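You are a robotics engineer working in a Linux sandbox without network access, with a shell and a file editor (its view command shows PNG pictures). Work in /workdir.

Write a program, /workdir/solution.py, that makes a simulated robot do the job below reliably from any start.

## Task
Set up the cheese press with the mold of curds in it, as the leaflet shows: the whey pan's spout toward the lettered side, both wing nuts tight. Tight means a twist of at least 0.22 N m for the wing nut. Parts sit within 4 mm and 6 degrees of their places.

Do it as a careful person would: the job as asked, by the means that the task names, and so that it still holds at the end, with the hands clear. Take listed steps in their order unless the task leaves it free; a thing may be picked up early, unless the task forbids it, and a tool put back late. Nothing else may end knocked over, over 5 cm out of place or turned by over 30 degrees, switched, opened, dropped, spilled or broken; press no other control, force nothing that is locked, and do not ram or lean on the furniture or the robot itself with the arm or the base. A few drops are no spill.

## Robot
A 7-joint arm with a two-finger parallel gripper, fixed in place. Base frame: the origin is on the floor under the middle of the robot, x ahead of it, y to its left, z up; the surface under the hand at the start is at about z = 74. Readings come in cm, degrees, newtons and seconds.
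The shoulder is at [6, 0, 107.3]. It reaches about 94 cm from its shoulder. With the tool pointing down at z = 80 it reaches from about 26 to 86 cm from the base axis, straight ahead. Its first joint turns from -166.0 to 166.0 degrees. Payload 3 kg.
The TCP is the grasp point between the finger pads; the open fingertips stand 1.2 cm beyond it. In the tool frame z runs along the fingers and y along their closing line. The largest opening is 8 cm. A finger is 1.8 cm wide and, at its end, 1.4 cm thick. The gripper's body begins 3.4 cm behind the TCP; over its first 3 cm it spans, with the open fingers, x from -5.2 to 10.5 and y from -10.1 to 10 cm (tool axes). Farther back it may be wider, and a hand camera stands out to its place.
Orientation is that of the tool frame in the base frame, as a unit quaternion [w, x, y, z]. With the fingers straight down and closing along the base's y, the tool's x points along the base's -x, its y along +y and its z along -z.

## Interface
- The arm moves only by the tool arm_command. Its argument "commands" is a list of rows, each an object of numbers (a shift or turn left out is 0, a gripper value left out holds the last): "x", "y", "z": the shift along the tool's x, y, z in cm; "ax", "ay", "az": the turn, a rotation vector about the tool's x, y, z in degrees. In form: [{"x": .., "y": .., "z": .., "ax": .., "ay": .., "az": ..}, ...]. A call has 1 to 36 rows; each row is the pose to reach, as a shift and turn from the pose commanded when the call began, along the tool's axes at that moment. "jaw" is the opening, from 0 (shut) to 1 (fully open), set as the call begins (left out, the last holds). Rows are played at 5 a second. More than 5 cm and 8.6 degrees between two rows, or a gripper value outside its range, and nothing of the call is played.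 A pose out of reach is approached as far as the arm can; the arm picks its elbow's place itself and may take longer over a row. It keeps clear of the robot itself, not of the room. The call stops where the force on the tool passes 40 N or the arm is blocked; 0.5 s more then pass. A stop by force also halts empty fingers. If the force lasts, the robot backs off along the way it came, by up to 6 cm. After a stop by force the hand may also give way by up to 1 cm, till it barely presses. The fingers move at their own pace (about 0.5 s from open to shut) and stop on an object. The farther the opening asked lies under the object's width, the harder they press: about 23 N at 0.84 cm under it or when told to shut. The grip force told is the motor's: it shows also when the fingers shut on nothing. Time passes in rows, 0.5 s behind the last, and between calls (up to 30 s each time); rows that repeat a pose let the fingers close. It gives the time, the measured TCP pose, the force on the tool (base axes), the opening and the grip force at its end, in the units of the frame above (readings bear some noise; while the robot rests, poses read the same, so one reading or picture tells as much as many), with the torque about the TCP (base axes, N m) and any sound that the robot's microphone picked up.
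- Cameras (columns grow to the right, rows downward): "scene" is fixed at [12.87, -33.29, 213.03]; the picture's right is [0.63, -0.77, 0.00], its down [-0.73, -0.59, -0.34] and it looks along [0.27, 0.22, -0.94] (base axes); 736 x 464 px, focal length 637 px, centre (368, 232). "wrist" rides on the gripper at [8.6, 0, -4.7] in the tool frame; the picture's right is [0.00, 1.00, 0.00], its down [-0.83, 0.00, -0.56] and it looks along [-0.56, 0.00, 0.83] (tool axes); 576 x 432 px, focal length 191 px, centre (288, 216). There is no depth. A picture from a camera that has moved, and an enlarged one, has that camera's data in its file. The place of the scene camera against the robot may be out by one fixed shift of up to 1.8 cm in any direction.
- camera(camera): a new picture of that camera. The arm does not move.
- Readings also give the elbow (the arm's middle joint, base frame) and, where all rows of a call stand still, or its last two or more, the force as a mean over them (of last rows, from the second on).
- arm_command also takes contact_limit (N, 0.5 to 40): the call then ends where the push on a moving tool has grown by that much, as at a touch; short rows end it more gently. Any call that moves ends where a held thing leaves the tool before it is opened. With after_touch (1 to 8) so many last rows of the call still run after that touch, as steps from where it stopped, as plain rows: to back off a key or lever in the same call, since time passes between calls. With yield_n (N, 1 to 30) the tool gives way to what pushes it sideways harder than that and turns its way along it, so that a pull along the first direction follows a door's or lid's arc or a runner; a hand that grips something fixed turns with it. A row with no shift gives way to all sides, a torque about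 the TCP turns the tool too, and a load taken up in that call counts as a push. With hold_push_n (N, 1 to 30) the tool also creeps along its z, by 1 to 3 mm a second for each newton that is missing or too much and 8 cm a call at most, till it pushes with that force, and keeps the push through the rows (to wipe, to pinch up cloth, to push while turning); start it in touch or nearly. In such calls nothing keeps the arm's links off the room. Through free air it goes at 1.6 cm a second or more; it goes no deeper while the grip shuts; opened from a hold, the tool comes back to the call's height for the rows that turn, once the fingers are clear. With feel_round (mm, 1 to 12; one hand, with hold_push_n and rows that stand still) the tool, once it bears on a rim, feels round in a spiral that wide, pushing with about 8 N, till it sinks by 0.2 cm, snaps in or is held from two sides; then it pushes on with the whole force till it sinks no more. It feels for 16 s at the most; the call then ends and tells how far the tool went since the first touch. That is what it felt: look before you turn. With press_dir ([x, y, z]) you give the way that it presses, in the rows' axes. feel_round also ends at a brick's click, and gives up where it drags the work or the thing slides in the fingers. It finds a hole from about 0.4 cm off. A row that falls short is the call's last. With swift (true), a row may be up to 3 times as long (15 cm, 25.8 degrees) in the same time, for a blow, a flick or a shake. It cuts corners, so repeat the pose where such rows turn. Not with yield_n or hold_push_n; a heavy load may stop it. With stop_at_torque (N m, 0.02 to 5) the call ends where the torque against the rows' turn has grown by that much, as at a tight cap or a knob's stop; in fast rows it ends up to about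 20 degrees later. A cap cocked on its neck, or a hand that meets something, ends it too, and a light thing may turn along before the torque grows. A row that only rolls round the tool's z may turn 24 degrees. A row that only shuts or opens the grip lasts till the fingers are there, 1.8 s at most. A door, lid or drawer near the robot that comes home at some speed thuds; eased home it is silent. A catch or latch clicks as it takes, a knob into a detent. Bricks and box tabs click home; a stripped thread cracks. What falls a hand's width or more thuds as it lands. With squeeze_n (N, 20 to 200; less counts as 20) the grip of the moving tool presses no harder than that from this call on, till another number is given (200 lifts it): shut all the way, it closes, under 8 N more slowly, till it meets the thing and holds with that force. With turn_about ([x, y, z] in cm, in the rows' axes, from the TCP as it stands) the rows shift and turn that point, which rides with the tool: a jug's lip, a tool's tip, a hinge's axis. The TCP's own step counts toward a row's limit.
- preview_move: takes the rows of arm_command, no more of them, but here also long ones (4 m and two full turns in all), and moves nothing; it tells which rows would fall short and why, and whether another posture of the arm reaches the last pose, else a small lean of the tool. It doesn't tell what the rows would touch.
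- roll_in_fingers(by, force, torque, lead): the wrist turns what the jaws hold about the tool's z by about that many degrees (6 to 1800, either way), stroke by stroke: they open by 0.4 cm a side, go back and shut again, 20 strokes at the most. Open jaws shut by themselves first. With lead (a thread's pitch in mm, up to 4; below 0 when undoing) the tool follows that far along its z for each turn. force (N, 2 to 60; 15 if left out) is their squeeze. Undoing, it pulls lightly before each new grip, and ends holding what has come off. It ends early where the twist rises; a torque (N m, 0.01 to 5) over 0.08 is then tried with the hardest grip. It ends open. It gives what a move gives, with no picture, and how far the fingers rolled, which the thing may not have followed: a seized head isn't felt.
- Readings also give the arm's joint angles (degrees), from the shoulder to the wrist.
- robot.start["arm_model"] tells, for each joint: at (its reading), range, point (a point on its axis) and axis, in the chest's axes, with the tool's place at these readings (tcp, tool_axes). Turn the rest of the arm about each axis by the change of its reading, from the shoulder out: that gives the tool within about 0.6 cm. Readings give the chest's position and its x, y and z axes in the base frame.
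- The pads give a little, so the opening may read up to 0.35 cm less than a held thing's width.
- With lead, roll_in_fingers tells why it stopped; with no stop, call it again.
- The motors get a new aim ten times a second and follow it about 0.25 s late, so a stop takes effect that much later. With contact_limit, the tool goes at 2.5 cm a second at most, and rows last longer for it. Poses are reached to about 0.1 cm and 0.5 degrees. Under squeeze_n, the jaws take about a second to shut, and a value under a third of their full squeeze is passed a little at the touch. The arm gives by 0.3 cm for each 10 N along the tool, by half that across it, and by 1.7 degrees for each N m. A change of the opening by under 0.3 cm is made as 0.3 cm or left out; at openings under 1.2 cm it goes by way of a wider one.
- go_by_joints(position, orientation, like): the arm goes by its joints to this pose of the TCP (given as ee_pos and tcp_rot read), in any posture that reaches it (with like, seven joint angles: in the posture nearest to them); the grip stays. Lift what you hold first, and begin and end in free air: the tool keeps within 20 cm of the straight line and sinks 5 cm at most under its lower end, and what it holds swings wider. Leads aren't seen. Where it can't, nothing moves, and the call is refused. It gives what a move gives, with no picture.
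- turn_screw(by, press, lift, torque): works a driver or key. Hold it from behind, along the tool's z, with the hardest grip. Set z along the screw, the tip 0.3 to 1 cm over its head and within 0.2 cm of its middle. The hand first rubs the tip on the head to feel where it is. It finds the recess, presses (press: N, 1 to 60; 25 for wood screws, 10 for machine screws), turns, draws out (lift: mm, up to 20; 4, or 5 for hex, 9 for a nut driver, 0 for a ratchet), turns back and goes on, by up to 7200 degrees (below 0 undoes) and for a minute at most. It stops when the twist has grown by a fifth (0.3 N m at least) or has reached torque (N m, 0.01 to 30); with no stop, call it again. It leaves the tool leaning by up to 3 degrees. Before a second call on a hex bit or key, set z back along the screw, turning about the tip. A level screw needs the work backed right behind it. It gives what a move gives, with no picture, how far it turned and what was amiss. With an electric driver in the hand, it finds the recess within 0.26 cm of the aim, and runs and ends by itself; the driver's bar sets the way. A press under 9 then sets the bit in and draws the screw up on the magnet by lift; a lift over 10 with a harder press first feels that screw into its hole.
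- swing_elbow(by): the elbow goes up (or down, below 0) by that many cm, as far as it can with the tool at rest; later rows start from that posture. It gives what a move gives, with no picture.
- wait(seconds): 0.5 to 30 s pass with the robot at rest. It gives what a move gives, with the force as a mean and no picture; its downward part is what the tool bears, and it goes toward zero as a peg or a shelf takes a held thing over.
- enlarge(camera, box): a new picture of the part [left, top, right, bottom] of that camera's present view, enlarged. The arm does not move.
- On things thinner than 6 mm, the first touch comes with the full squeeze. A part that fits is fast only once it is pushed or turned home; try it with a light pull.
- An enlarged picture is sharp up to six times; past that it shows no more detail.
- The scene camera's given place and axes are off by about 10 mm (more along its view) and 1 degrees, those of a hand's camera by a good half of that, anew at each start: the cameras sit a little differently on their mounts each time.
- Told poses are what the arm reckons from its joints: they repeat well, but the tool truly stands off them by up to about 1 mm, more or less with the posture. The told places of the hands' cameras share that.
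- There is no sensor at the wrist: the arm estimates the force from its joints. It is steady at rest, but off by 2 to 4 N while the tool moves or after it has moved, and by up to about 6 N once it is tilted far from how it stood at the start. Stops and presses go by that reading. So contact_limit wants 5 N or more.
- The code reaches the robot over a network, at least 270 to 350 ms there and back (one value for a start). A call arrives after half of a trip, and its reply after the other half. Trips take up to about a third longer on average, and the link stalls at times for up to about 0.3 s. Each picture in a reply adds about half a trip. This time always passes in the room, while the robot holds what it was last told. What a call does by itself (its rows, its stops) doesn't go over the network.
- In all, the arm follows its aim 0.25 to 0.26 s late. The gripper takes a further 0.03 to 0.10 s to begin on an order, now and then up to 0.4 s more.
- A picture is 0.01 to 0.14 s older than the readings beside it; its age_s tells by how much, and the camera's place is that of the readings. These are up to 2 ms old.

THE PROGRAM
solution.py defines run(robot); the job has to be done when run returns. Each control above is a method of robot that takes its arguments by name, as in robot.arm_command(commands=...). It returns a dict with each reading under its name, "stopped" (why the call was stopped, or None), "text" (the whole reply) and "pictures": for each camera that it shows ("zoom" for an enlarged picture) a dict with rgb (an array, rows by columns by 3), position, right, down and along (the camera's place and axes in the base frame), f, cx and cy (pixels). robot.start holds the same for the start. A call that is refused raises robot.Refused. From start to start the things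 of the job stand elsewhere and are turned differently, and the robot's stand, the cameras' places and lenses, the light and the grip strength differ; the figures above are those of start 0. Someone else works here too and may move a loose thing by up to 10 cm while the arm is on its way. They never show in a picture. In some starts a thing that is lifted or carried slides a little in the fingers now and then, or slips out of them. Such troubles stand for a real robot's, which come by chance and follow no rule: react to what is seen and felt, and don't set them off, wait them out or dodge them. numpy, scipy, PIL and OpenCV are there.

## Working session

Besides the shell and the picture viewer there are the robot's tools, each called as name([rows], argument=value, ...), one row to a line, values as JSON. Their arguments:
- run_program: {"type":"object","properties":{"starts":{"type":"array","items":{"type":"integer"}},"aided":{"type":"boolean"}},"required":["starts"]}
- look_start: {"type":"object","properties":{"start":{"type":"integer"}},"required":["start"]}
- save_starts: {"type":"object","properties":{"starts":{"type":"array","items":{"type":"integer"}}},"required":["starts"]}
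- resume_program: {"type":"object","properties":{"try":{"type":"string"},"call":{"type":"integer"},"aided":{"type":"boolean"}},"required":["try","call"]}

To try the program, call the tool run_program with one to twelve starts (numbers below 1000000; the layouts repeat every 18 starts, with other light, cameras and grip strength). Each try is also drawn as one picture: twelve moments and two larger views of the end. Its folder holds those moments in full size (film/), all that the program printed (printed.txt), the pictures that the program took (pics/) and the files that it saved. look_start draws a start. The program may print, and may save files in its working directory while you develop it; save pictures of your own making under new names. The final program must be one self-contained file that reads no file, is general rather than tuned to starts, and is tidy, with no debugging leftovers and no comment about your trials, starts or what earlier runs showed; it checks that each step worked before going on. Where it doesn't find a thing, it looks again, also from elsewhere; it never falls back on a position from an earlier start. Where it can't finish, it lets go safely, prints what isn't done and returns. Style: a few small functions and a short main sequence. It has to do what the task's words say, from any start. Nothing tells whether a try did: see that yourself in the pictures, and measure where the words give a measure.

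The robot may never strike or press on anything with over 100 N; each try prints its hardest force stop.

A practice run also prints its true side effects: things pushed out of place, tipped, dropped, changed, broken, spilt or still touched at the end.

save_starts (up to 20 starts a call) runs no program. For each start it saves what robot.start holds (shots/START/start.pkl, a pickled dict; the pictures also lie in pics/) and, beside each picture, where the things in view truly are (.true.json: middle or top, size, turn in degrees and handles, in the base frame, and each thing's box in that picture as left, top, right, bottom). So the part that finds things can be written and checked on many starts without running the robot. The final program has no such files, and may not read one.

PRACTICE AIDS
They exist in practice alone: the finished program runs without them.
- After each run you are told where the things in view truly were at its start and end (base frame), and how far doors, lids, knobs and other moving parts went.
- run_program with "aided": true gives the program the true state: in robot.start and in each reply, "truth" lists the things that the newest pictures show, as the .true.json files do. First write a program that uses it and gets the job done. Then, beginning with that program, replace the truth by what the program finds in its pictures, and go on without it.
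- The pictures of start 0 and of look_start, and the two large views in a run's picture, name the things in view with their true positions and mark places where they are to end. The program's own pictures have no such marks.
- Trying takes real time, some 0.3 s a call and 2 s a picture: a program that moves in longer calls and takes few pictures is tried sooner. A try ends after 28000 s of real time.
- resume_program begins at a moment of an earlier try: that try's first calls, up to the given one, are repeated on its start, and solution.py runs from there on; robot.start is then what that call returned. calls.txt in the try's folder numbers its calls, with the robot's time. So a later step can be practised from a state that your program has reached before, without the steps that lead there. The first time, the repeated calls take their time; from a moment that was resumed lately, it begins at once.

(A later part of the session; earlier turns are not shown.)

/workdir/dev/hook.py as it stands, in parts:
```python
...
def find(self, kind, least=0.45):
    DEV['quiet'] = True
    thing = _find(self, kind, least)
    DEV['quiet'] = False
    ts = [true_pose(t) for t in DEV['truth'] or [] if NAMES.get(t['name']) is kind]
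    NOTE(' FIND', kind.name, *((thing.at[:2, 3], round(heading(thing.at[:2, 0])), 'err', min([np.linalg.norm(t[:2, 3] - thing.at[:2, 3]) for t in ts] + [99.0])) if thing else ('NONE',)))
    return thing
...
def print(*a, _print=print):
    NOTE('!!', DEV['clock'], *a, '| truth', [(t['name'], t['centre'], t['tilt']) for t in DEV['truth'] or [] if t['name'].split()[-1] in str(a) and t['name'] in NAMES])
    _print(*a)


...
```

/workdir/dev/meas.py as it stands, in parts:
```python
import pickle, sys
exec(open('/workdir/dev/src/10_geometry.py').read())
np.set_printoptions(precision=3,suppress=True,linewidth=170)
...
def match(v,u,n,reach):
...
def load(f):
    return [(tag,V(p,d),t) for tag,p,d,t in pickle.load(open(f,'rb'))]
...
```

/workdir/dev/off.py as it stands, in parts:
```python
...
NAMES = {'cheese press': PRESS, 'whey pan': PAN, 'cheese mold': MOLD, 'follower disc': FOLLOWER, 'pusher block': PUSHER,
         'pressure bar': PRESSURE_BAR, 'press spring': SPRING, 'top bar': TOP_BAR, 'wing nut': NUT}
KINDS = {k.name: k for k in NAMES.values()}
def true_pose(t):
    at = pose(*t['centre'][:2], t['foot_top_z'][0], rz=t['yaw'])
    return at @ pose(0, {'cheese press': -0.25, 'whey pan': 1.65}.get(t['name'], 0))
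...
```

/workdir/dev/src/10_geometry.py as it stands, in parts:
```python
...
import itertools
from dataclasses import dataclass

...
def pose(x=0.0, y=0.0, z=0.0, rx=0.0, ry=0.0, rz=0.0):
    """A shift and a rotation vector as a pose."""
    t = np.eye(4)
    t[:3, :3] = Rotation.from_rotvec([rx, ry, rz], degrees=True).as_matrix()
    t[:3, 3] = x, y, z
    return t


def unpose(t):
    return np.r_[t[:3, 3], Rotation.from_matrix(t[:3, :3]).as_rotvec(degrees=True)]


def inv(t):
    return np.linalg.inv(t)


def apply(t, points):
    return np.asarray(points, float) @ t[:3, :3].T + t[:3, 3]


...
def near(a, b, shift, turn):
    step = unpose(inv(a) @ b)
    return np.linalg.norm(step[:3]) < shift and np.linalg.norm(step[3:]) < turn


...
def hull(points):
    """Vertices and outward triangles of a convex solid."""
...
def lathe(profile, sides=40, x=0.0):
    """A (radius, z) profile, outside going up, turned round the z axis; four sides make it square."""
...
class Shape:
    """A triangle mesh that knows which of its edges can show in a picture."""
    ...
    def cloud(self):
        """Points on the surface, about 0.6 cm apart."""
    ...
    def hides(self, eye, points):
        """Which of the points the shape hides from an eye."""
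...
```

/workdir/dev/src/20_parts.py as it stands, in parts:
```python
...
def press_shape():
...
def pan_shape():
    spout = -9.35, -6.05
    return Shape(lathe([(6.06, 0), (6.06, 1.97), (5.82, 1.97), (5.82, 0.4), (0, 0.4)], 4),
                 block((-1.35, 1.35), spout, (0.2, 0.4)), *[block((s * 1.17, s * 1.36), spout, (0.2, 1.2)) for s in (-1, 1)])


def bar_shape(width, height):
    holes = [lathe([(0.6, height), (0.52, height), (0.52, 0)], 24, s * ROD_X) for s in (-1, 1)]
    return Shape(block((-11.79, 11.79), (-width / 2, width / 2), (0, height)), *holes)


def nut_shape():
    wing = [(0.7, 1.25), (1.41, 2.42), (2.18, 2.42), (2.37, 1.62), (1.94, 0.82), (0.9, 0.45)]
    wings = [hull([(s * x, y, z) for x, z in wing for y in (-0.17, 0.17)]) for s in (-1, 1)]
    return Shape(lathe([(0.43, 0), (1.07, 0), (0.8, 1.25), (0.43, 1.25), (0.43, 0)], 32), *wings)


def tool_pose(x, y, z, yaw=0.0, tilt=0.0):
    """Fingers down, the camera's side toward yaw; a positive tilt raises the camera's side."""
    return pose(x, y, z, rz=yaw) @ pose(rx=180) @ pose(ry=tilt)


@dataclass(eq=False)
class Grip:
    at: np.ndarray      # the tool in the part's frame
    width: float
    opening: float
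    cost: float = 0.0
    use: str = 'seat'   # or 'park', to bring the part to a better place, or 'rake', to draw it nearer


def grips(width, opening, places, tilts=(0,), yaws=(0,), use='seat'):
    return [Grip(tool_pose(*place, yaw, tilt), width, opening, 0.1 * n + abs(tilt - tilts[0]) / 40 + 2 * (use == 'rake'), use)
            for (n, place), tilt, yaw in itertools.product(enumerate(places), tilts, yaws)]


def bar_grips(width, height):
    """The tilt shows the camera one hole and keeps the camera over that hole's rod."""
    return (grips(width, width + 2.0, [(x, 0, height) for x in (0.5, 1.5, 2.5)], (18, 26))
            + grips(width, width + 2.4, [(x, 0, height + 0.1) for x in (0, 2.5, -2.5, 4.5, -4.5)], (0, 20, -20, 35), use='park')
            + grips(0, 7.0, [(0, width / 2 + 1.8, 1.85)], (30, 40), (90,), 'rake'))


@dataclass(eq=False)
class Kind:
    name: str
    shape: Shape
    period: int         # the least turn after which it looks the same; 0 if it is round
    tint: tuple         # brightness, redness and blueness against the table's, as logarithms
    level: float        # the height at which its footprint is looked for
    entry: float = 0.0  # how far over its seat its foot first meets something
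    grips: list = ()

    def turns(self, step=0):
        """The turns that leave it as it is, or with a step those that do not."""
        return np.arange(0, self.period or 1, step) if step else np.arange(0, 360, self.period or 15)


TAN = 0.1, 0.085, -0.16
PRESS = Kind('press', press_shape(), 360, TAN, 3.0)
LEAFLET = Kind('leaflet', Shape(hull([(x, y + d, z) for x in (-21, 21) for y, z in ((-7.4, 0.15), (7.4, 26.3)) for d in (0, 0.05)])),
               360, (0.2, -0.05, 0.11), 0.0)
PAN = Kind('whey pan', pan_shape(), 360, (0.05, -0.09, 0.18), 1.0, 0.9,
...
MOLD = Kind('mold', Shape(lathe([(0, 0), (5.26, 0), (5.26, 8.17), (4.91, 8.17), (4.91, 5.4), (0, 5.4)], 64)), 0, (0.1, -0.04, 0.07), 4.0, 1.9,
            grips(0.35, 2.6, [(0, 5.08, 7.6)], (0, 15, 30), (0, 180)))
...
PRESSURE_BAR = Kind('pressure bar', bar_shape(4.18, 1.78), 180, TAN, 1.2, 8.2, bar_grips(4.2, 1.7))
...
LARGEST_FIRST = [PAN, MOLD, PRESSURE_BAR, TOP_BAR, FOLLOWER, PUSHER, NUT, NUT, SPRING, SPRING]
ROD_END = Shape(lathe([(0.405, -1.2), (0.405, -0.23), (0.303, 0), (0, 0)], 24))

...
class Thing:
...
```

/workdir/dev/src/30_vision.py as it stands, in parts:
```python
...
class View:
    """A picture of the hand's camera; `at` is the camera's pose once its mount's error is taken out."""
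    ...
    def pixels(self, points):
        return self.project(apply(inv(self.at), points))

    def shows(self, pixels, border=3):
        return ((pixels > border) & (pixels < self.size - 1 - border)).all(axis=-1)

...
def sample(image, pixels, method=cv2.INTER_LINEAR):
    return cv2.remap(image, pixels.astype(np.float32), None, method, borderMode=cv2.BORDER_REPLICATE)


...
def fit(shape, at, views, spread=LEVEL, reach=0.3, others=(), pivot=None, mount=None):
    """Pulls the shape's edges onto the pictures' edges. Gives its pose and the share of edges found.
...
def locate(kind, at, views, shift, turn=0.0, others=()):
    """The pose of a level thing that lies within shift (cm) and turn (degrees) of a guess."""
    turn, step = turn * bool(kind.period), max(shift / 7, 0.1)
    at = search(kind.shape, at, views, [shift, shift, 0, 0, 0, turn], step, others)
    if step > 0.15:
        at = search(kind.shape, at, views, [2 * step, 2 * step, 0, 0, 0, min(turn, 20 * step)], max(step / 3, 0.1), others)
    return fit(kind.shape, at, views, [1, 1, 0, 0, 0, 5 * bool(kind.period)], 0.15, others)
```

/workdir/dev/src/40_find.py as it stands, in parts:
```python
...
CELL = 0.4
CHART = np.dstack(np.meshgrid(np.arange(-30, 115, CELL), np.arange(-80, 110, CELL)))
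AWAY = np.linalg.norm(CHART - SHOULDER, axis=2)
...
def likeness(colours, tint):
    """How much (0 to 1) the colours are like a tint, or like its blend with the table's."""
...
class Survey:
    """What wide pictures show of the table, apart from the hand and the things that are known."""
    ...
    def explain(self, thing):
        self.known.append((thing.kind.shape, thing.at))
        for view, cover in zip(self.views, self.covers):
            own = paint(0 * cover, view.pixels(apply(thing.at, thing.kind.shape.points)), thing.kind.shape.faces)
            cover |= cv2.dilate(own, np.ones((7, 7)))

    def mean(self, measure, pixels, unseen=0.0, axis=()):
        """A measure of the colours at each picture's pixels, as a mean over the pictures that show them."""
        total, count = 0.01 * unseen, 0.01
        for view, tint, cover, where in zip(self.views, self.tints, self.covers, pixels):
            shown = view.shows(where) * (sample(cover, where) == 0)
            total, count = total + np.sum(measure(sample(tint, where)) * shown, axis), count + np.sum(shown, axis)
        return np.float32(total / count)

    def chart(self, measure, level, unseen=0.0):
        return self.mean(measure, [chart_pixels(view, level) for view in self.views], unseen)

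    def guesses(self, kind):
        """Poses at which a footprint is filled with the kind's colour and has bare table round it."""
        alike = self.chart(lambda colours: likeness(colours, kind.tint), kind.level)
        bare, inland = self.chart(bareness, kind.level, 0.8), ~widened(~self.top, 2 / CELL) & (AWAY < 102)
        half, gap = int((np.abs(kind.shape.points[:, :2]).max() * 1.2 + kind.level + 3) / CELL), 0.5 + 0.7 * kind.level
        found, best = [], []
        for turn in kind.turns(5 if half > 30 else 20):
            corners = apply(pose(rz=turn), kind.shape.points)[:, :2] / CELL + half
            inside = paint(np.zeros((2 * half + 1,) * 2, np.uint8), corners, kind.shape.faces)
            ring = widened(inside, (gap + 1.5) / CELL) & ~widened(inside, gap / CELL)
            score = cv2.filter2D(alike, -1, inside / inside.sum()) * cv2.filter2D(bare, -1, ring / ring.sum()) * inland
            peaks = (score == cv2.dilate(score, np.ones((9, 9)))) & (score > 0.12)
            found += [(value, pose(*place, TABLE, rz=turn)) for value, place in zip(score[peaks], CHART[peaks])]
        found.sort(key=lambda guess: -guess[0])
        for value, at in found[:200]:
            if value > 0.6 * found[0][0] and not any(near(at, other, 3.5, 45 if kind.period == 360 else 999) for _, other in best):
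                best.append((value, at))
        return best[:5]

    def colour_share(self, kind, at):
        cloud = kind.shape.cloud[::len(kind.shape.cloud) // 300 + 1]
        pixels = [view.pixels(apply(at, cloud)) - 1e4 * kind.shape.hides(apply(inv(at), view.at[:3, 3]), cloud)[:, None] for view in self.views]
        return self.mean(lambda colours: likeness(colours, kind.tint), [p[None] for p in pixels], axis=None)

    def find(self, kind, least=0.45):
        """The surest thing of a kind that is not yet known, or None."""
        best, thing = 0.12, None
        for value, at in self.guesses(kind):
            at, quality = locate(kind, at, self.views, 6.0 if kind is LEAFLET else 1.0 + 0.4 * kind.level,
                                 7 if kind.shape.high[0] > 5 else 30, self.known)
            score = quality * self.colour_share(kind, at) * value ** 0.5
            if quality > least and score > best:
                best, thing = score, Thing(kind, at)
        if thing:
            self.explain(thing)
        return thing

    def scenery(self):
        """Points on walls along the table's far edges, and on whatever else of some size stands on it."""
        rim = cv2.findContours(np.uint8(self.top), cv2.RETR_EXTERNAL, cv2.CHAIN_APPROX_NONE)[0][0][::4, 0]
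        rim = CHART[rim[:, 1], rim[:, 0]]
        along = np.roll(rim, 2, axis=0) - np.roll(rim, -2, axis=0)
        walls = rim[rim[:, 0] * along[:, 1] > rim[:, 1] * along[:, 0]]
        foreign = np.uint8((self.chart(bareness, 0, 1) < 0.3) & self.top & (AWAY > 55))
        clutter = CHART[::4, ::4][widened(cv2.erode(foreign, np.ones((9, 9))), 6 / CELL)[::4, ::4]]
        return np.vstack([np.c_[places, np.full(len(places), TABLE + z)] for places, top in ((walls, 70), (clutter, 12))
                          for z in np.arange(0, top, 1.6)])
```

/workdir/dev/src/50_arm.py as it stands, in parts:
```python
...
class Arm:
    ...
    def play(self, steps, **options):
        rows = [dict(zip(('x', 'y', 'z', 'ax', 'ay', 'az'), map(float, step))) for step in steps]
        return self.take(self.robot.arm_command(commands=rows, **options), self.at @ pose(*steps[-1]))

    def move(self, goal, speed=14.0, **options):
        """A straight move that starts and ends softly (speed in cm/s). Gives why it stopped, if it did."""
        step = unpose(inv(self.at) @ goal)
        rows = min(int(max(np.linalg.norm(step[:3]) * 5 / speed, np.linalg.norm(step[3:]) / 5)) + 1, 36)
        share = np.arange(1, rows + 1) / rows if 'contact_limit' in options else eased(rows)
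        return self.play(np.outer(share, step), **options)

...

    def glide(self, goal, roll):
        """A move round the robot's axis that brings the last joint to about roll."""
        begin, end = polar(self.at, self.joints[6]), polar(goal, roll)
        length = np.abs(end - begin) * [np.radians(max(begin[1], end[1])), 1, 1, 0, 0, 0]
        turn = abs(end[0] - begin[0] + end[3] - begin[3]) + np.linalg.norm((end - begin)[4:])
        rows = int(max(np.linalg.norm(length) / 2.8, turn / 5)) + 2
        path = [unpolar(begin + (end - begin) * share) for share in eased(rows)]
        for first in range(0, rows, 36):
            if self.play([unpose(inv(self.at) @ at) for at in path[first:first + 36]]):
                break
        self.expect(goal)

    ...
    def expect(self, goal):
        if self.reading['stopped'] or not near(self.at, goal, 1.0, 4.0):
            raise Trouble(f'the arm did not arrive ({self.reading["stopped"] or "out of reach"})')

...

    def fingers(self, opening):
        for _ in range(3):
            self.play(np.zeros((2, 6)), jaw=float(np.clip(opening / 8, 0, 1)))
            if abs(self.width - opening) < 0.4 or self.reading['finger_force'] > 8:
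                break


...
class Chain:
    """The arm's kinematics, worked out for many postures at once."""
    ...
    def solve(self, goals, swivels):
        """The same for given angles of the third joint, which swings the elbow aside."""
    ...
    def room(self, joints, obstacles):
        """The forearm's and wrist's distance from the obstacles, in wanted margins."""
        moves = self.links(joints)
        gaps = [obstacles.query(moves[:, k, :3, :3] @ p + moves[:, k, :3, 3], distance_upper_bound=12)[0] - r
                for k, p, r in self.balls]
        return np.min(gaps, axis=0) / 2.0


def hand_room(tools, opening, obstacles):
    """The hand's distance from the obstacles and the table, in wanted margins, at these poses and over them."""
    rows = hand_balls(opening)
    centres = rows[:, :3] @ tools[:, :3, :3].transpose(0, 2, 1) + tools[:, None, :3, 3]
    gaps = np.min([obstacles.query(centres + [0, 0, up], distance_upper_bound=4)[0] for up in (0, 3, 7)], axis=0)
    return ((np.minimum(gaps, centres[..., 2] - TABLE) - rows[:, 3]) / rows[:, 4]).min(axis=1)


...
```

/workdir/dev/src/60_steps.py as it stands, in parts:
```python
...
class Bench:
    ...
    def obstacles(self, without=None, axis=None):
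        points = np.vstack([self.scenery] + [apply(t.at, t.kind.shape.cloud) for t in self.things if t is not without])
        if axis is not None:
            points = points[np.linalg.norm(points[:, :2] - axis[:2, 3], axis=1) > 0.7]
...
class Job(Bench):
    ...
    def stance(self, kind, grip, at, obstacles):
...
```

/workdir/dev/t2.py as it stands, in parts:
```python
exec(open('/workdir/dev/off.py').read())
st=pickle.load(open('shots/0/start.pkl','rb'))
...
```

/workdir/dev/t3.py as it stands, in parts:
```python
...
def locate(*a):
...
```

```bash
cd /workdir && cat >> dev/off.py <<'E'
KINDS['leaflet'] = LEAFLET
def saved(path):
    """A survey saved by the hook: views, known things, truth."""
    s = pickle.load(open(path, 'rb')); views = []
    for v in s['views']:
        p = dict(rgb=cv2.imdecode(v['jpg'], 1), f=v['f'], cx=v['centre'][0] + .5, cy=v['centre'][1] + .5, position=v['told'][:3, 3],
                 right=v['told'][:3, 0], down=v['told'][:3, 1], along=v['told'][:3, 2])
        views.append(View(p, inv(v['told']) @ v['at'], s['width']))
    return views, [Thing(KINDS[n], at) for n, at in s['known']], s['truth']
E
cat > dev/t5.py <<'E'
exec(open('/workdir/dev/off.py').read())
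V,K,T=saved(sys.argv[1]); S=Survey(V,K)
want=KINDS[sys.argv[2]]
for k in [LEAFLET]+LARGEST_FIRST:
    if k is want:
        print('truth',[t['centre'] for t in T if NAMES.get(t['name']) is k])
        for value,at in S.guesses(k):
            a,q=locate(k,at,V,1+0.4*k.level,30,S.known); print(round(value,2),at[:2,3],a[:2,3],round(q,2),round(float(S.colour_share(k,a)),2))
        for t in T:
            if NAMES.get(t['name']) is k:
                a,q=locate(k,true_pose(t),V,0.5,10,S.known); print('true',a[:2,3],round(q,2),round(float(S.colour_share(k,a)),2))
                for v,ti in zip(V,S.tints):
                    px=v.pixels(apply(a,k.shape.cloud[~k.shape.hides(apply(inv(a),v.at[:3,3]),k.shape.cloud)])); px=px[v.shows(px)]
                    if len(px): print('   tint',np.percentile(sample(ti,px[None])[0],[20,50,80],axis=0).T.round(2).tolist())
                u,w=V[1].pixels(a[:3,3]).astype(int); crop=V[1].rgb[max(w-150,0):w+150,max(u-150,0):u+150,::-1]
                cv2.imwrite(f'/tmp/c_{int(a[0,3])}.png',crop)
    S.find(k,0.3 if k is LEAFLET else 0.45)
E
python3 dev/t5.py runs/022_start31/sv2.pkl mold; python3 dev/t5.py runs/022_start32/sv2.pkl spring | tail -22; ls /tmp/c_*
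```

```text
truth [[37.5, -23.9, 78.1]]
0.47 [86.4 32. ] [86.99 30.88] 0.1 0.55
0.31 [ 54.4 -64. ] [ 52.21 -64.23] 0.07 0.58
0.3 [ 40.8 -63.6] [ 41.67 -65.04] 0.16 0.54
0.29 [ 44.8 -63.6] [ 42.46 -67.03] 0.13 0.65
true [ 37.4  -23.84] 0.81 0.58
   tint [[-0.14, -0.01, 0.11], [-0.03, -0.03, -0.01], [0.04, 0.07, 0.08]]
   tint [[0.01, 0.13, 0.23], [-0.04, -0.03, -0.03], [-0.01, 0.07, 0.1]]
   tint [[0.07, 0.19, 0.29], [-0.05, -0.04, -0.03], [-0.01, 0.08, 0.1]]
truth [[45.6, -32.6, 75.7], [40.9, -9.7, 75.7]]
0.81 [ 46.  -32.8] [ 45.65 -32.48] 0.42 0.81
0.69 [41.2 -9.6] [40.96 -9.61] 0.5 0.63
0.53 [79.2 10.8] [79.63 10.1 ] 0.29 0.58
true [ 45.64 -32.48] 0.43 0.8
   tint [[-0.32, -0.17, -0.02], [-0.08, -0.06, -0.03], [0.07, 0.12, 0.15]]
   tint [[-0.3, -0.13, 0.1], [-0.08, -0.06, -0.03], [0.07, 0.11, 0.16]]
true [40.96 -9.61] 0.51 0.6
   tint [[-0.35, -0.18, 0.06], [-0.07, -0.06, -0.02], [0.06, 0.13, 0.15]]
   tint [[-0.48, -0.35, -0.06], [-0.06, -0.04, -0.01], [0.05, 0.1, 0.14]]
   tint [[-0.4, -0.26, -0.01], [-0.07, -0.03, -0.02], [0.02, 0.06, 0.13]]
truth [[45.6, -32.6, 75.7], [40.9, -9.7, 75.7]]
0.81 [ 46.  -32.8] [ 45.65 -32.48] 0.42 0.81
0.53 [79.2 10.8] [79.63 10.1 ] 0.29 0.58
true [ 45.64 -32.48] 0.43 0.8
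   tint [[-0.32, -0.17, -0.02], [-0.08, -0.06, -0.03], [0.07, 0.12, 0.15]]
   tint [[-0.3, -0.13, 0.1], [-0.08, -0.06, -0.03], [0.07, 0.11, 0.16]]
true [40.96 -9.6 ] 0.5 0.0
   tint [[-0.35, -0.18, 0.04], [-0.07, -0.06, -0.02], [0.06, 0.13, 0.15]]
   tint [[-0.48, -0.36, -0.06], [-0.07, -0.04, -0.01], [0.05, 0.11, 0.14]]
   tint [[-0.4, -0.26, 0.01], [-0.07, -0.03, -0.02], [0.02, 0.06, 0.13]]
/tmp/c_37.png
/tmp/c_40.png
/tmp/c_45.png
```

```bash
cd /workdir && python3 - <<'E'
exec(open('/workdir/dev/off.py').read())
V,K,T=saved('runs/022_start31/sv2.pkl'); S=Survey(V,K)
a=S.chart(lambda c: likeness(c,MOLD.tint),MOLD.level); b=S.chart(bareness,MOLD.level,0.8)
im=np.dstack([a*255,b*255,S.top*90]).astype(np.uint8)
ims=[cv2.resize(im,None,fx=1.2,fy=1.2), cv2.resize(V[2].rgb[...,::-1],(760,570))]
c=[cv2.resize(cv2.imread(f'/tmp/c_{n}.png')[90:210,90:210] if n!=37 else cv2.imread('/tmp/c_37.png'),(285,285),interpolation=cv2.INTER_CUBIC) for n in (37,45)]
cv2.imwrite('/tmp/a.png',np.hstack(ims+[np.vstack(c)]))
E
```

```text
(no output)
```

View /tmp/a.png

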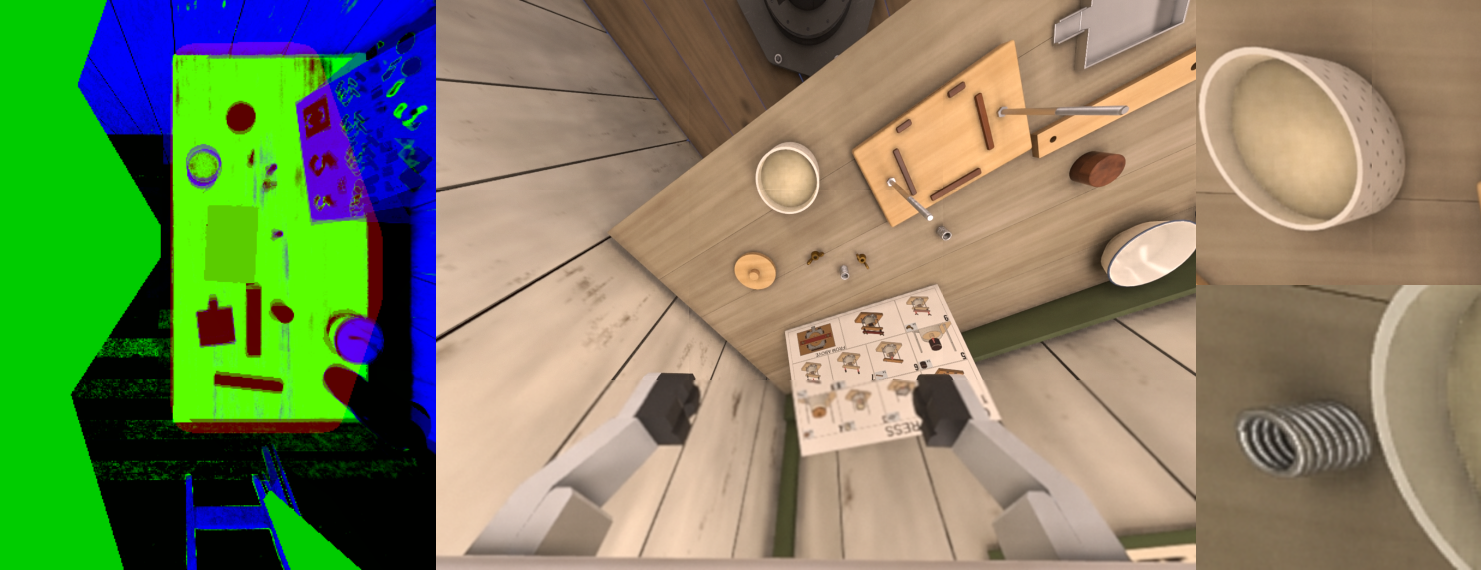

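```bash
cd /workdir && cat >> dev/off.py <<'E'
def load_job(path):
    s = pickle.load(open(path, 'rb'))
    job = Job.__new__(Job)
    job.chain = Chain(s['start']); job.scenery = s['scenery'].astype(float); job.held = None; job.hold = s['hold']
    job.top = np.unpackbits(s['top'])[:AWAY.size].reshape(AWAY.shape) > 0
    job.things = [Thing(KINDS[n], at, seated) for n, at, seated in s['things']]
    job.press = next(t for t in job.things if t.kind is PRESS); job.tried = collections.Counter()
    return job, s
def plot_job(job, path, extra=()):
    im = np.dstack([job.top * 80] * 3).astype(np.uint8); im = cv2.resize(im, None, fx=2, fy=2)
    for pts, c in [(job.scenery, (0, 0, 255))] + [(apply(t.at, t.kind.shape.cloud), (0, 255, 0)) for t in job.things] + [(p, (255, 255, 0)) for p in extra]:
        ij = ((pts[:, :2] - CHART[0, 0]) / CELL * 2).astype(int); ij = ij[(ij >= 0).all(1) & (ij < im.shape[1::-1]).all(1)]; im[ij[:, 1], ij[:, 0]] = c
    cv2.imwrite(path, im[::-1])
E
python3 - <<'E'
exec(open('/workdir/dev/off.py').read())
job,s=load_job('runs/022_start34/cp_install4.pkl')
bar=next(t for t in job.things if t.kind is PRESSURE_BAR); ob=job.obstacles(bar)
for i,g in enumerate(bar.kind.grips):
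    tools=np.array([bar.at@pose(rz=t)@g.at for t in (0,180)])
    h=hand_room(tools,g.opening,ob); j,m=job.chain.solve(tools,np.zeros(2))
    if h.max()>-1 or g.use=='rake': print(i,g.use,unpose(g.at)[:3],h,m,j[:,3],job.chain.room(j,ob),round(job.stance(bar.kind,g,bar.at,ob).cost,1))
plot_job(job,'/tmp/a.png')
import re
for f in sorted(glob.glob('/workdir/runs/02[12]*/log.txt')):
    prev=None
    for l in open(f):
        m=re.match(r' fit p(\d+) (.*) q ([\d.]+) at \[(.*)\] tilt ([\d.]+) moved \[(.*?)\] err \[(.*)\] (\S+) true tilt (\d+)',l)
        if m and prev and prev[1]==m[1] and prev[2]==m[2]!='cheese press' and float(m[4].split()[2])>76:
            mv=np.array(prev[6].split(),float)
            if np.abs(mv[:3]).max()>0.15 or np.abs(mv[3:]).max()>1.6 or float(m[3])>float(prev[3])+0.05: print(f[18:25],prev[1],prev[2],prev[3],m[3],mv,prev[7],m[7],prev[9])
        prev=m
E
```

```text
0 seat [0.5 0.  1.7] [1.99 0.64] [-1. -1.] [34. 34.] [-2.02 -0.14] inf
1 seat [0.5 0.  1.7] [ 1.89 -0.15] [-1. -1.] [34. 34.] [-1.75 -1.57] inf
2 seat [1.5 0.  1.7] [1.99 1.1 ] [-1. -1.] [34. 34.] [-1.87  2.5 ] inf
3 seat [1.5 0.  1.7] [1.89 0.4 ] [-1. -1.] [34. 34.] [-1.83 -1.41] inf
4 seat [2.5 0.  1.7] [1.32 1.51] [-1. -1.] [34. 34.] [-2.09   inf] inf
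5 seat [2.5 0.  1.7] [1.74 0.62] [-1. -1.] [34. 34.] [-2.01 -0.92] inf
6 park [0.  0.  1.8] [2.03 2.03] [-1. -1.] [34. 34.] [-2.22 -2.23] inf
7 park [0.  0.  1.8] [2.46 0.13] [-1. -1.] [34. 34.] [-2.05  0.43] inf
8 park [0.  0.  1.8] [0.13 2.46] [-1. -1.] [34. 34.] [ 0.43 -2.06] inf
9 park [0.  0.  1.8] [ 2.28 -0.16] [-1. -1.] [34. 34.] [-1.68  2.91] inf
10 park [2.5 0.  1.8] [0.39 3.  ] [-1. -1.] [34. 34.] [  inf -2.05] inf
11 park [2.5 0.  1.8] [1.41 1.29] [-1. -1.] [34. 34.] [-1.94  2.66] inf
12 park [2.5 0.  1.8] [-0.1   2.46] [-1. -1.] [34. 34.] [-0.5  -2.23] inf
13 park [2.5 0.  1.8] [2.27 0.43] [-1. -1.] [34. 34.] [-2.01  1.51] inf
14 park [-2.5  0.   1.8] [3.   0.39] [-1. -1.] [34. 34.] [-2.05   inf] inf
15 park [-2.5  0.   1.8] [ 2.46 -0.1 ] [-1. -1.] [34. 34.] [-2.24 -0.52] inf
16 park [-2.5  0.   1.8] [1.29 1.41] [-1. -1.] [34. 34.] [ 2.63 -1.94] inf
17 park [-2.5  0.   1.8] [ 2.31 -0.12] [-1. -1.] [34. 34.] [-2.07  3.57] inf
18 park [4.5 0.  1.8] [-0.17  3.  ] [-1. -1.] [34. 34.] [  inf -2.32] inf
19 park [4.5 0.  1.8] [0.13 2.46] [-1. -1.] [34. 34.] [-2.25   inf] inf
20 park [4.5 0.  1.8] [-0.01  2.46] [-1. -1.] [34. 34.] [ 2.56 -1.97] inf
21 park [4.5 0.  1.8] [1.02 0.5 ] [-1. -1.] [34. 34.] [-2.14 -0.87] inf
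22 park [-4.5  0.   1.8] [ 3.   -0.17] [-1. -1.] [34. 34.] [-2.32   inf] inf
23 park [-4.5  0.   1.8] [ 2.46 -0.01] [-1. -1.] [34. 34.] [-1.98  2.56] inf
24 park [-4.5  0.   1.8] [2.46 0.13] [-1. -1.] [34. 34.] [  inf -2.25] inf
25 park [-4.5  0.   1.8] [ 2.37 -0.38] [-1. -1.] [34. 34.] [-1.97   inf] inf
26 rake [0.   3.9  1.85] [2.63 2.63] [-1. -1.] [34. 34.] [-1.65 -2.26] inf
27 rake [0.   3.9  1.85] [2.43 2.43] [-1. -1.] [34. 34.] [1.57 2.7 ] inf
start27 63 follower disc 0.68 0.69 [-0.08 -0.04  0.21  0.14  0.   -0.03]  0.08  0.14 -0.    0.09  0.15 -0.01 0
start27 71 pusher block 0.94 0.94 [ 0.03 -0.11  0.2  -0.13  0.27  0.05] 0.07 0.14 0.02 0.07 0.15 0.02 0
start27 79 pressure bar 0.77 0.95 [-0.06  0.15  0.12  0.22 -1.04 -0.36] 0.04 0.31 0.64 0.11 0.17 0.21 1
start28 40 whey pan 0.73 0.79 [-0.08  0.06 -0.13 -0.01  0.23  0.17] -0.1  -0.12  0.14 -0.1  -0.11  0.14 1
start28 72 pressure bar 1.0 1.0 [-0.03 -0.18  0.04  0.14  0.15 -0.22] -0.04 -0.19  0.06 -0.04 -0.19  0.05 0
start29 67 cheese mold 0.84 0.83 [ 0.02 -0.16 -0.12 -0.36 -0.16 -0.41] -0.32  0.13 -0.01 -0.31  0.12 -0.   0
start29 91 pressure bar 0.69 0.83 [-0.04  0.02  0.11  0.49 -0.33 -0.28] -0.29  0.15  0.39 -0.29  0.1   0.12 1
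start29 138 wing nut 0.86 0.9 [ 0.02  0.02  0.09  2.37 -0.3  -0.99] -0.24  0.14  0.11 -0.22  0.13  0.11 4
start31 40 whey pan 0.65 0.75 [-0.01  0.05  0.02  0.37  0.24 -0.12] -0.03  0.19  0.12 -0.02  0.13  0.09 1
start31 71 pusher block 0.94 0.94 [-0.06 -0.18  0.01  0.02 -0.2  -0.11]  0.01  0.07 -0.01  0.01  0.07 -0.01 0
start32 66 follower disc 0.64 0.65 [ 0.   -0.01  0.22  0.06 -0.22 -0.02]  0.11  0.14 -0.02  0.11  0.15 -0.03 0
```

View /tmp/a.png

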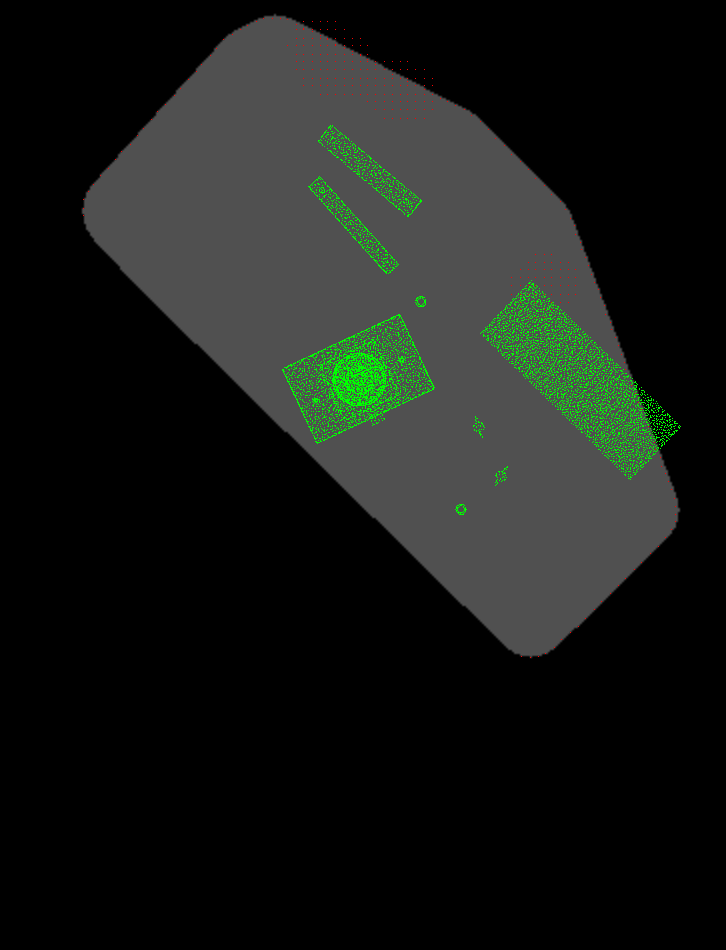

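```bash
cd /workdir && cp -r dev/src dev/src_v1 && python3 - <<'E'
import re
def sub(path, a, b, count=1):
    s=open(path).read(); assert a in s, (path,a[:60]); open(path,'w').write(s.replace(a,b,count))
P='dev/src/20_parts.py'
s=open(P).read()
a=s.index('@dataclass(eq=False)\nclass Grip'); b=s.index('ROD_END =')
s=s[:a]+'''@dataclass(eq=False)
class Grip:
    at: np.ndarray              # the tool in the part's frame
    width: float
    opening: float
    cost: float = 0.0
    use: str = 'seat'           # or 'park' in a better place, 'rake' nearer, 'stand' up again
    upright: np.ndarray = None  # for 'stand': the frame that is to come down flat on the table


def grips(width, opening, places, tilts=(0,), yaws=(0,), use='seat', upright=None):
    cost = {'seat': 0, 'stand': 0, 'park': 1, 'rake': 3}[use]
    return [Grip(tool_pose(*place, yaw, tilt), width, opening, cost + 0.1 * n + abs(tilt - tilts[0]) / 40, use, upright)
            for (n, place), tilt, yaw in itertools.product(enumerate(places), tilts, yaws)]


def bar_grips(width, height):
    """The tilt shows the camera one hole and keeps the camera over that hole's rod."""
    return (grips(width, width + 2.0, [(x, 0, height) for x in (0.5, 1.5, 2.5)], (18, 26))
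            + grips(width, width + 2.4, [(x, 0, height + 0.1) for x in (0, 2.5, -2.5, 4.5, -4.5)], (0, 20, -20, 35), use='park')
            + grips(0, 7.0, [(0, width / 2 + 1.8, 1.85)], (30, 40), (90,), 'rake')
            + grips(0, 7.0, [(0, width / 2 + 1.3, 2.4)], (48,), (90,), 'rake'))


@dataclass(eq=False)
class Kind:
    name: str
    shape: Shape
    period: int         # the least turn after which it looks the same; 0 if it is round
    tint: tuple         # brightness, redness and blueness against the table's, as logarithms
    level: float        # the height at which its footprint is looked for
    entry: float = 0.0  # how far over its seat its foot first meets something
    grips: list = ()
    clear: float = 1.0  # the share of its shape's edges that show well

    def turns(self, step=0):
        """The turns that leave it as it is, or with a step those that do not."""
        return np.arange(0, self.period or 1, step) if step else np.arange(0, 360, self.period or 15)


def toppled(kind, period, rim, half, fall, lean, grip, more=()):
    """A kind once it has tipped over the rim of its foot toward +x by fall degrees.

    The grip (width, opening, place, tilt) lets the hand stand it up, till it leans so little that it rights itself.
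    """
    def frame(angle):
        return pose(-half, ry=angle) @ pose(-rim, rz=90)

    width, opening, place, tilt = grip
    shape = Shape((apply(frame(fall), kind.shape.points), kind.shape.faces))
    stand = grips(width, opening, [place], (tilt,), use='stand', upright=frame(fall - lean))
    return replace(kind, shape=shape, period=period, level=0.8 * rim, grips=stand + list(more))


TAN = 0.1, 0.085, -0.16
PRESS = Kind('press', press_shape(), 360, TAN, 3.0)
LEAFLET = Kind('leaflet', Shape(hull([(x, y + d, z) for x in (-21, 21) for y, z in ((-7.4, 0.15), (7.4, 26.3)) for d in (0, 0.05)])),
               360, (0.2, -0.05, 0.11), 0.0)
PAN = Kind('whey pan', pan_shape(), 360, (0.05, -0.09, 0.18), 1.0, 0.9,
           grips(0.24, 2.0, [(0, 6, 2.25), (2, 6, 2.25), (-2, 6, 2.25), (3.2, -6, 2.25), (-3.2, -6, 2.25)], (0, 12, -12), (0, 180))
           + grips(0.24, 2.0, [(6, 0, 2), (-6, 0, 2)], (0, 20), (90, 270), use='park'))
MOLD = Kind('mold', Shape(lathe([(0, 0), (5.26, 0), (5.26, 8.17), (4.91, 8.17), (4.91, 5.4), (0, 5.4)], 64)),
            0, (0.1, -0.04, 0.07), 4.0, 1.9, grips(0.35, 2.6, [(0, 5.08, 7.6)], (0, 15, 30), (0, 180)))
FOLLOWER = Kind('follower disc',
                Shape(lathe([(0, 0), (4.55, 0), (4.8, 0.25), (4.8, 1.48), (1.1, 1.48), (1.1, 3.08), (0.9, 3.28), (0, 3.28)], 64)),
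                0, TAN, 1.2, 2.8, grips(2.2, 4.6, [(0, 0, 3.05)], (0, 12, -12, 24, 36)))
PUSHER = Kind('pusher block', Shape(lathe([(0, 0), (2.7, 0), (2.7, 4.28), (2.59, 4.39), (0, 4.39)], 48)),
              0, (-0.65, 0.24, -0.08), 2.2, 1.9, grips(5.4, 7.8, [(0, 0, 3.8)], (0, 12, -12, 24, -24, 36, 48)))
PRESSURE_BAR = Kind('pressure bar', bar_shape(4.18, 1.78), 180, TAN, 1.2, 8.2, bar_grips(4.2, 1.7))
SPRING = Kind('spring', Shape(lathe([(0.7, 0), (0.9, 0), (1.02, 0.13), (1.02, 3.27), (0.92, 3.4), (0.8, 3.4), (0.7, 3.27), (0.7, 0)], 24)),
              0, (-0.2, -0.05, 0.12), 1.9, 6.4, grips(2.0, 4.0, [(0, 0, 3.5)], (0, 12, -12, 24, -24, 36)), 0.75)
TOP_BAR = Kind('top bar', bar_shape(3.0, 1.59), 180, (-0.6, 0.55, 0.0), 1.0, 3.0, bar_grips(3.0, 1.65))
NUT = Kind('wing nut', nut_shape(), 180, (-0.75, 0.15, -0.42), 1.2, 1.4,
           grips(4.8, 6.8, [(0, 0, 2.0)], yaws=(90,))
           + grips(4.8, 6.8, [(0, 0, 2.0)], (15, -15, 30), (90,), use='park')
           + grips(0.34, 2.4, [(1.7, 0, 2.3)], (0, 15, -15, 30), (0, 180), use='park'))
TOPPLED = {
    SPRING: toppled(SPRING, 180, 1.02, 1.7, 90, 4, (2.0, 4.0, (1.2, 0, 1.65), -30),
                    grips(2.0, 4.0, [(0, 0, 1.6)], (0, 20, 35), use='park') + grips(3.4, 5.4, [(0, 0, 1.6)], (0, 20, 35), (90,), 'park')),
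    NUT: toppled(NUT, 360, 1.07, 1.47, 110.4, 32, (4.8, 6.8, (0.39, 0, 1.56), -28),
                 grips(4.8, 6.8, [(0.4, 0, 1.32)], (0, 15), (0, 180), 'park')),
    PUSHER: toppled(PUSHER, 360, 2.7, 2.2, 90, 0, (5.4, 7.8, (1.2, 0, 3.3), -35),
                    grips(5.4, 7.8, [(0, 0, 3.3)], (0, 25), (0, 180), 'park'))}
LARGEST_FIRST = [PAN, MOLD, PRESSURE_BAR, TOP_BAR, FOLLOWER, PUSHER, NUT, NUT, SPRING, SPRING]
'''+s[b:]
open(P,'w').write(s)
sub('dev/src/10_geometry.py','from dataclasses import dataclass','from dataclasses import dataclass, replace')
sub('dev/src/30_vision.py',"""    return fit(kind.shape, at, views, [1, 1, 0, 0, 0, 5 * bool(kind.period)], 0.15, others)""",
"""    at, quality = fit(kind.shape, at, views, [1, 1, 0, 0, 0, 5 * bool(kind.period)], 0.15, others)
    return at, quality / kind.clear""")
F='dev/src/40_find.py'
s=open(F).read()
a=s.index('        found.sort(key=lambda guess'); b=s.index('    def scenery')
s=s[:a]+'''        found.sort(key=lambda guess: -guess[0])
        for value, at in found[:200]:
            if value > 0.4 * found[0][0] and not any(near(at, other, 3.5, 45 if half > 30 and kind.period == 360 else 999) for _, other in best):
                best.append((value, at))
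        return best[:8]

    def colour_share(self, kind, at):
        cloud = kind.shape.cloud[::len(kind.shape.cloud) // 300 + 1]
        pixels = [view.pixels(apply(at, cloud)) - 1e4 * kind.shape.hides(apply(inv(at), view.at[:3, 3]), cloud)[:, None]
                  for view in self.views]
        return self.mean(lambda colours: likeness(colours, kind.tint), [p[None] for p in pixels], axis=None)

    def judge(self, kind, at, least):
        """The thing that fits best near a guess, and how sure that is (0 to 1)."""
        shift, turn = 6.0 if kind is LEAFLET else 1.0 + 0.4 * kind.level, 7 if kind.shape.high[0] > 5 else 30
        at, quality = locate(kind, at, self.views, shift, turn, self.known)
        return quality * self.colour_share(kind, at) * (quality > least), Thing(kind, at)

    def find(self, kind, least=0.45, toppled=False):
        """The surest thing of a kind that is not yet known, or None."""
        best, thing = 0.12, None
        for value, at in self.guesses(kind):
            starts = [(kind, at)]
            if toppled and kind in TOPPLED:
                starts += [(TOPPLED[kind], at @ pose(rz=turn)) for turn in TOPPLED[kind].turns(45)]
            if value ** 0.5 > best:
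                score, found = max((self.judge(*start, least) for start in starts), key=lambda pair: pair[0])
                if score * value ** 0.5 > best:
                    best, thing = score * value ** 0.5, found
        if thing:
            self.explain(thing)
        return thing

'''+s[b:]
open(F,'w').write(s)
A='dev/src/50_arm.py'
sub(A,'''    def glide(self''','''    def sink(self, goal):
        """A slow move down among the things, which ends at any touch."""
        self.move(goal, 2.5, contact_limit=12)
        self.expect(goal)

    def glide(self''')
sub(A,'''    def fingers(self, opening):
        for _ in range(3):
            self.play(np.zeros((2, 6)), jaw=float(np.clip(opening / 8, 0, 1)))''','''    def fingers(self, opening, **options):
        for _ in range(3):
            self.play(np.zeros((2, 6)), jaw=float(np.clip(opening / 8, 0, 1)), **options)''')
E
grep -h 'fit p[0-9]* cheese press' runs/022_start{28,29,35}/log.txt | awk '{printf "%s ", $6}'; echo; for k in 'whey pan' 'cheese mold' 'follower disc' 'pusher block' 'pressure bar' 'press spring' 'top bar' 'wing nut'; do echo $k: far $(grep -h -A6 "^> reach" runs/022*/log.txt | grep "fit p[0-9]* $k" | awk '{print $6}' | sort -n | head -4) seated $(grep -h -B1 'checkpoint install' runs/022*/log.txt | grep "$k" | awk '{print $6}' | sort -n | head -8); done
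```

```text
0.91 0.92 0.92 0.59 0.92 0.83 0.92 0.9 0.86 0.84 0.86 0.95 1.0 0.82 0.86 0.84 0.88 0.85 0.89 0.88 0.92 0.86 0.9 0.9 0.9 0.58 0.92 0.75 0.85 0.81 0.92 0.92 0.9 0.88 0.93 1.0 0.93 0.94 0.85 0.88 0.93 0.99 0.95 0.95 0.89 0.9 0.9 0.56 0.93 0.78 0.85 0.84 0.88 0.88 0.79 0.89 0.98 0.92 0.8 0.81 0.77 0.79 0.94 0.95 0.8 0.87 
whey pan: far 0.59 0.68 0.71 0.72 seated 0.57 0.65 0.66 0.67 0.67 0.68 0.69 0.7
cheese mold: far 0.5 0.73 0.8 0.87 seated 0.61 0.62 0.66 0.73 0.73 0.76 0.78 0.82
follower disc: far 0.07 0.86 0.88 0.89 seated 0.7 0.71 0.73 0.76 0.81 0.81 0.83 0.89
pusher block: far 0.85 0.85 0.86 0.86 seated 0.76 0.8 0.8 0.8 0.84 0.85 0.87 0.88
pressure bar: far 0.42 0.43 0.43 0.43 seated 0.84 0.94 0.95
press spring: far 0.36 0.43 0.44 0.52 seated 0.65 0.8 0.8 0.83 0.85 0.9
top bar: far 0.83 0.86 0.92 0.95 seated 0.86 0.93 0.96
wing nut: far 0.87 0.89 0.89 0.89 seated
```

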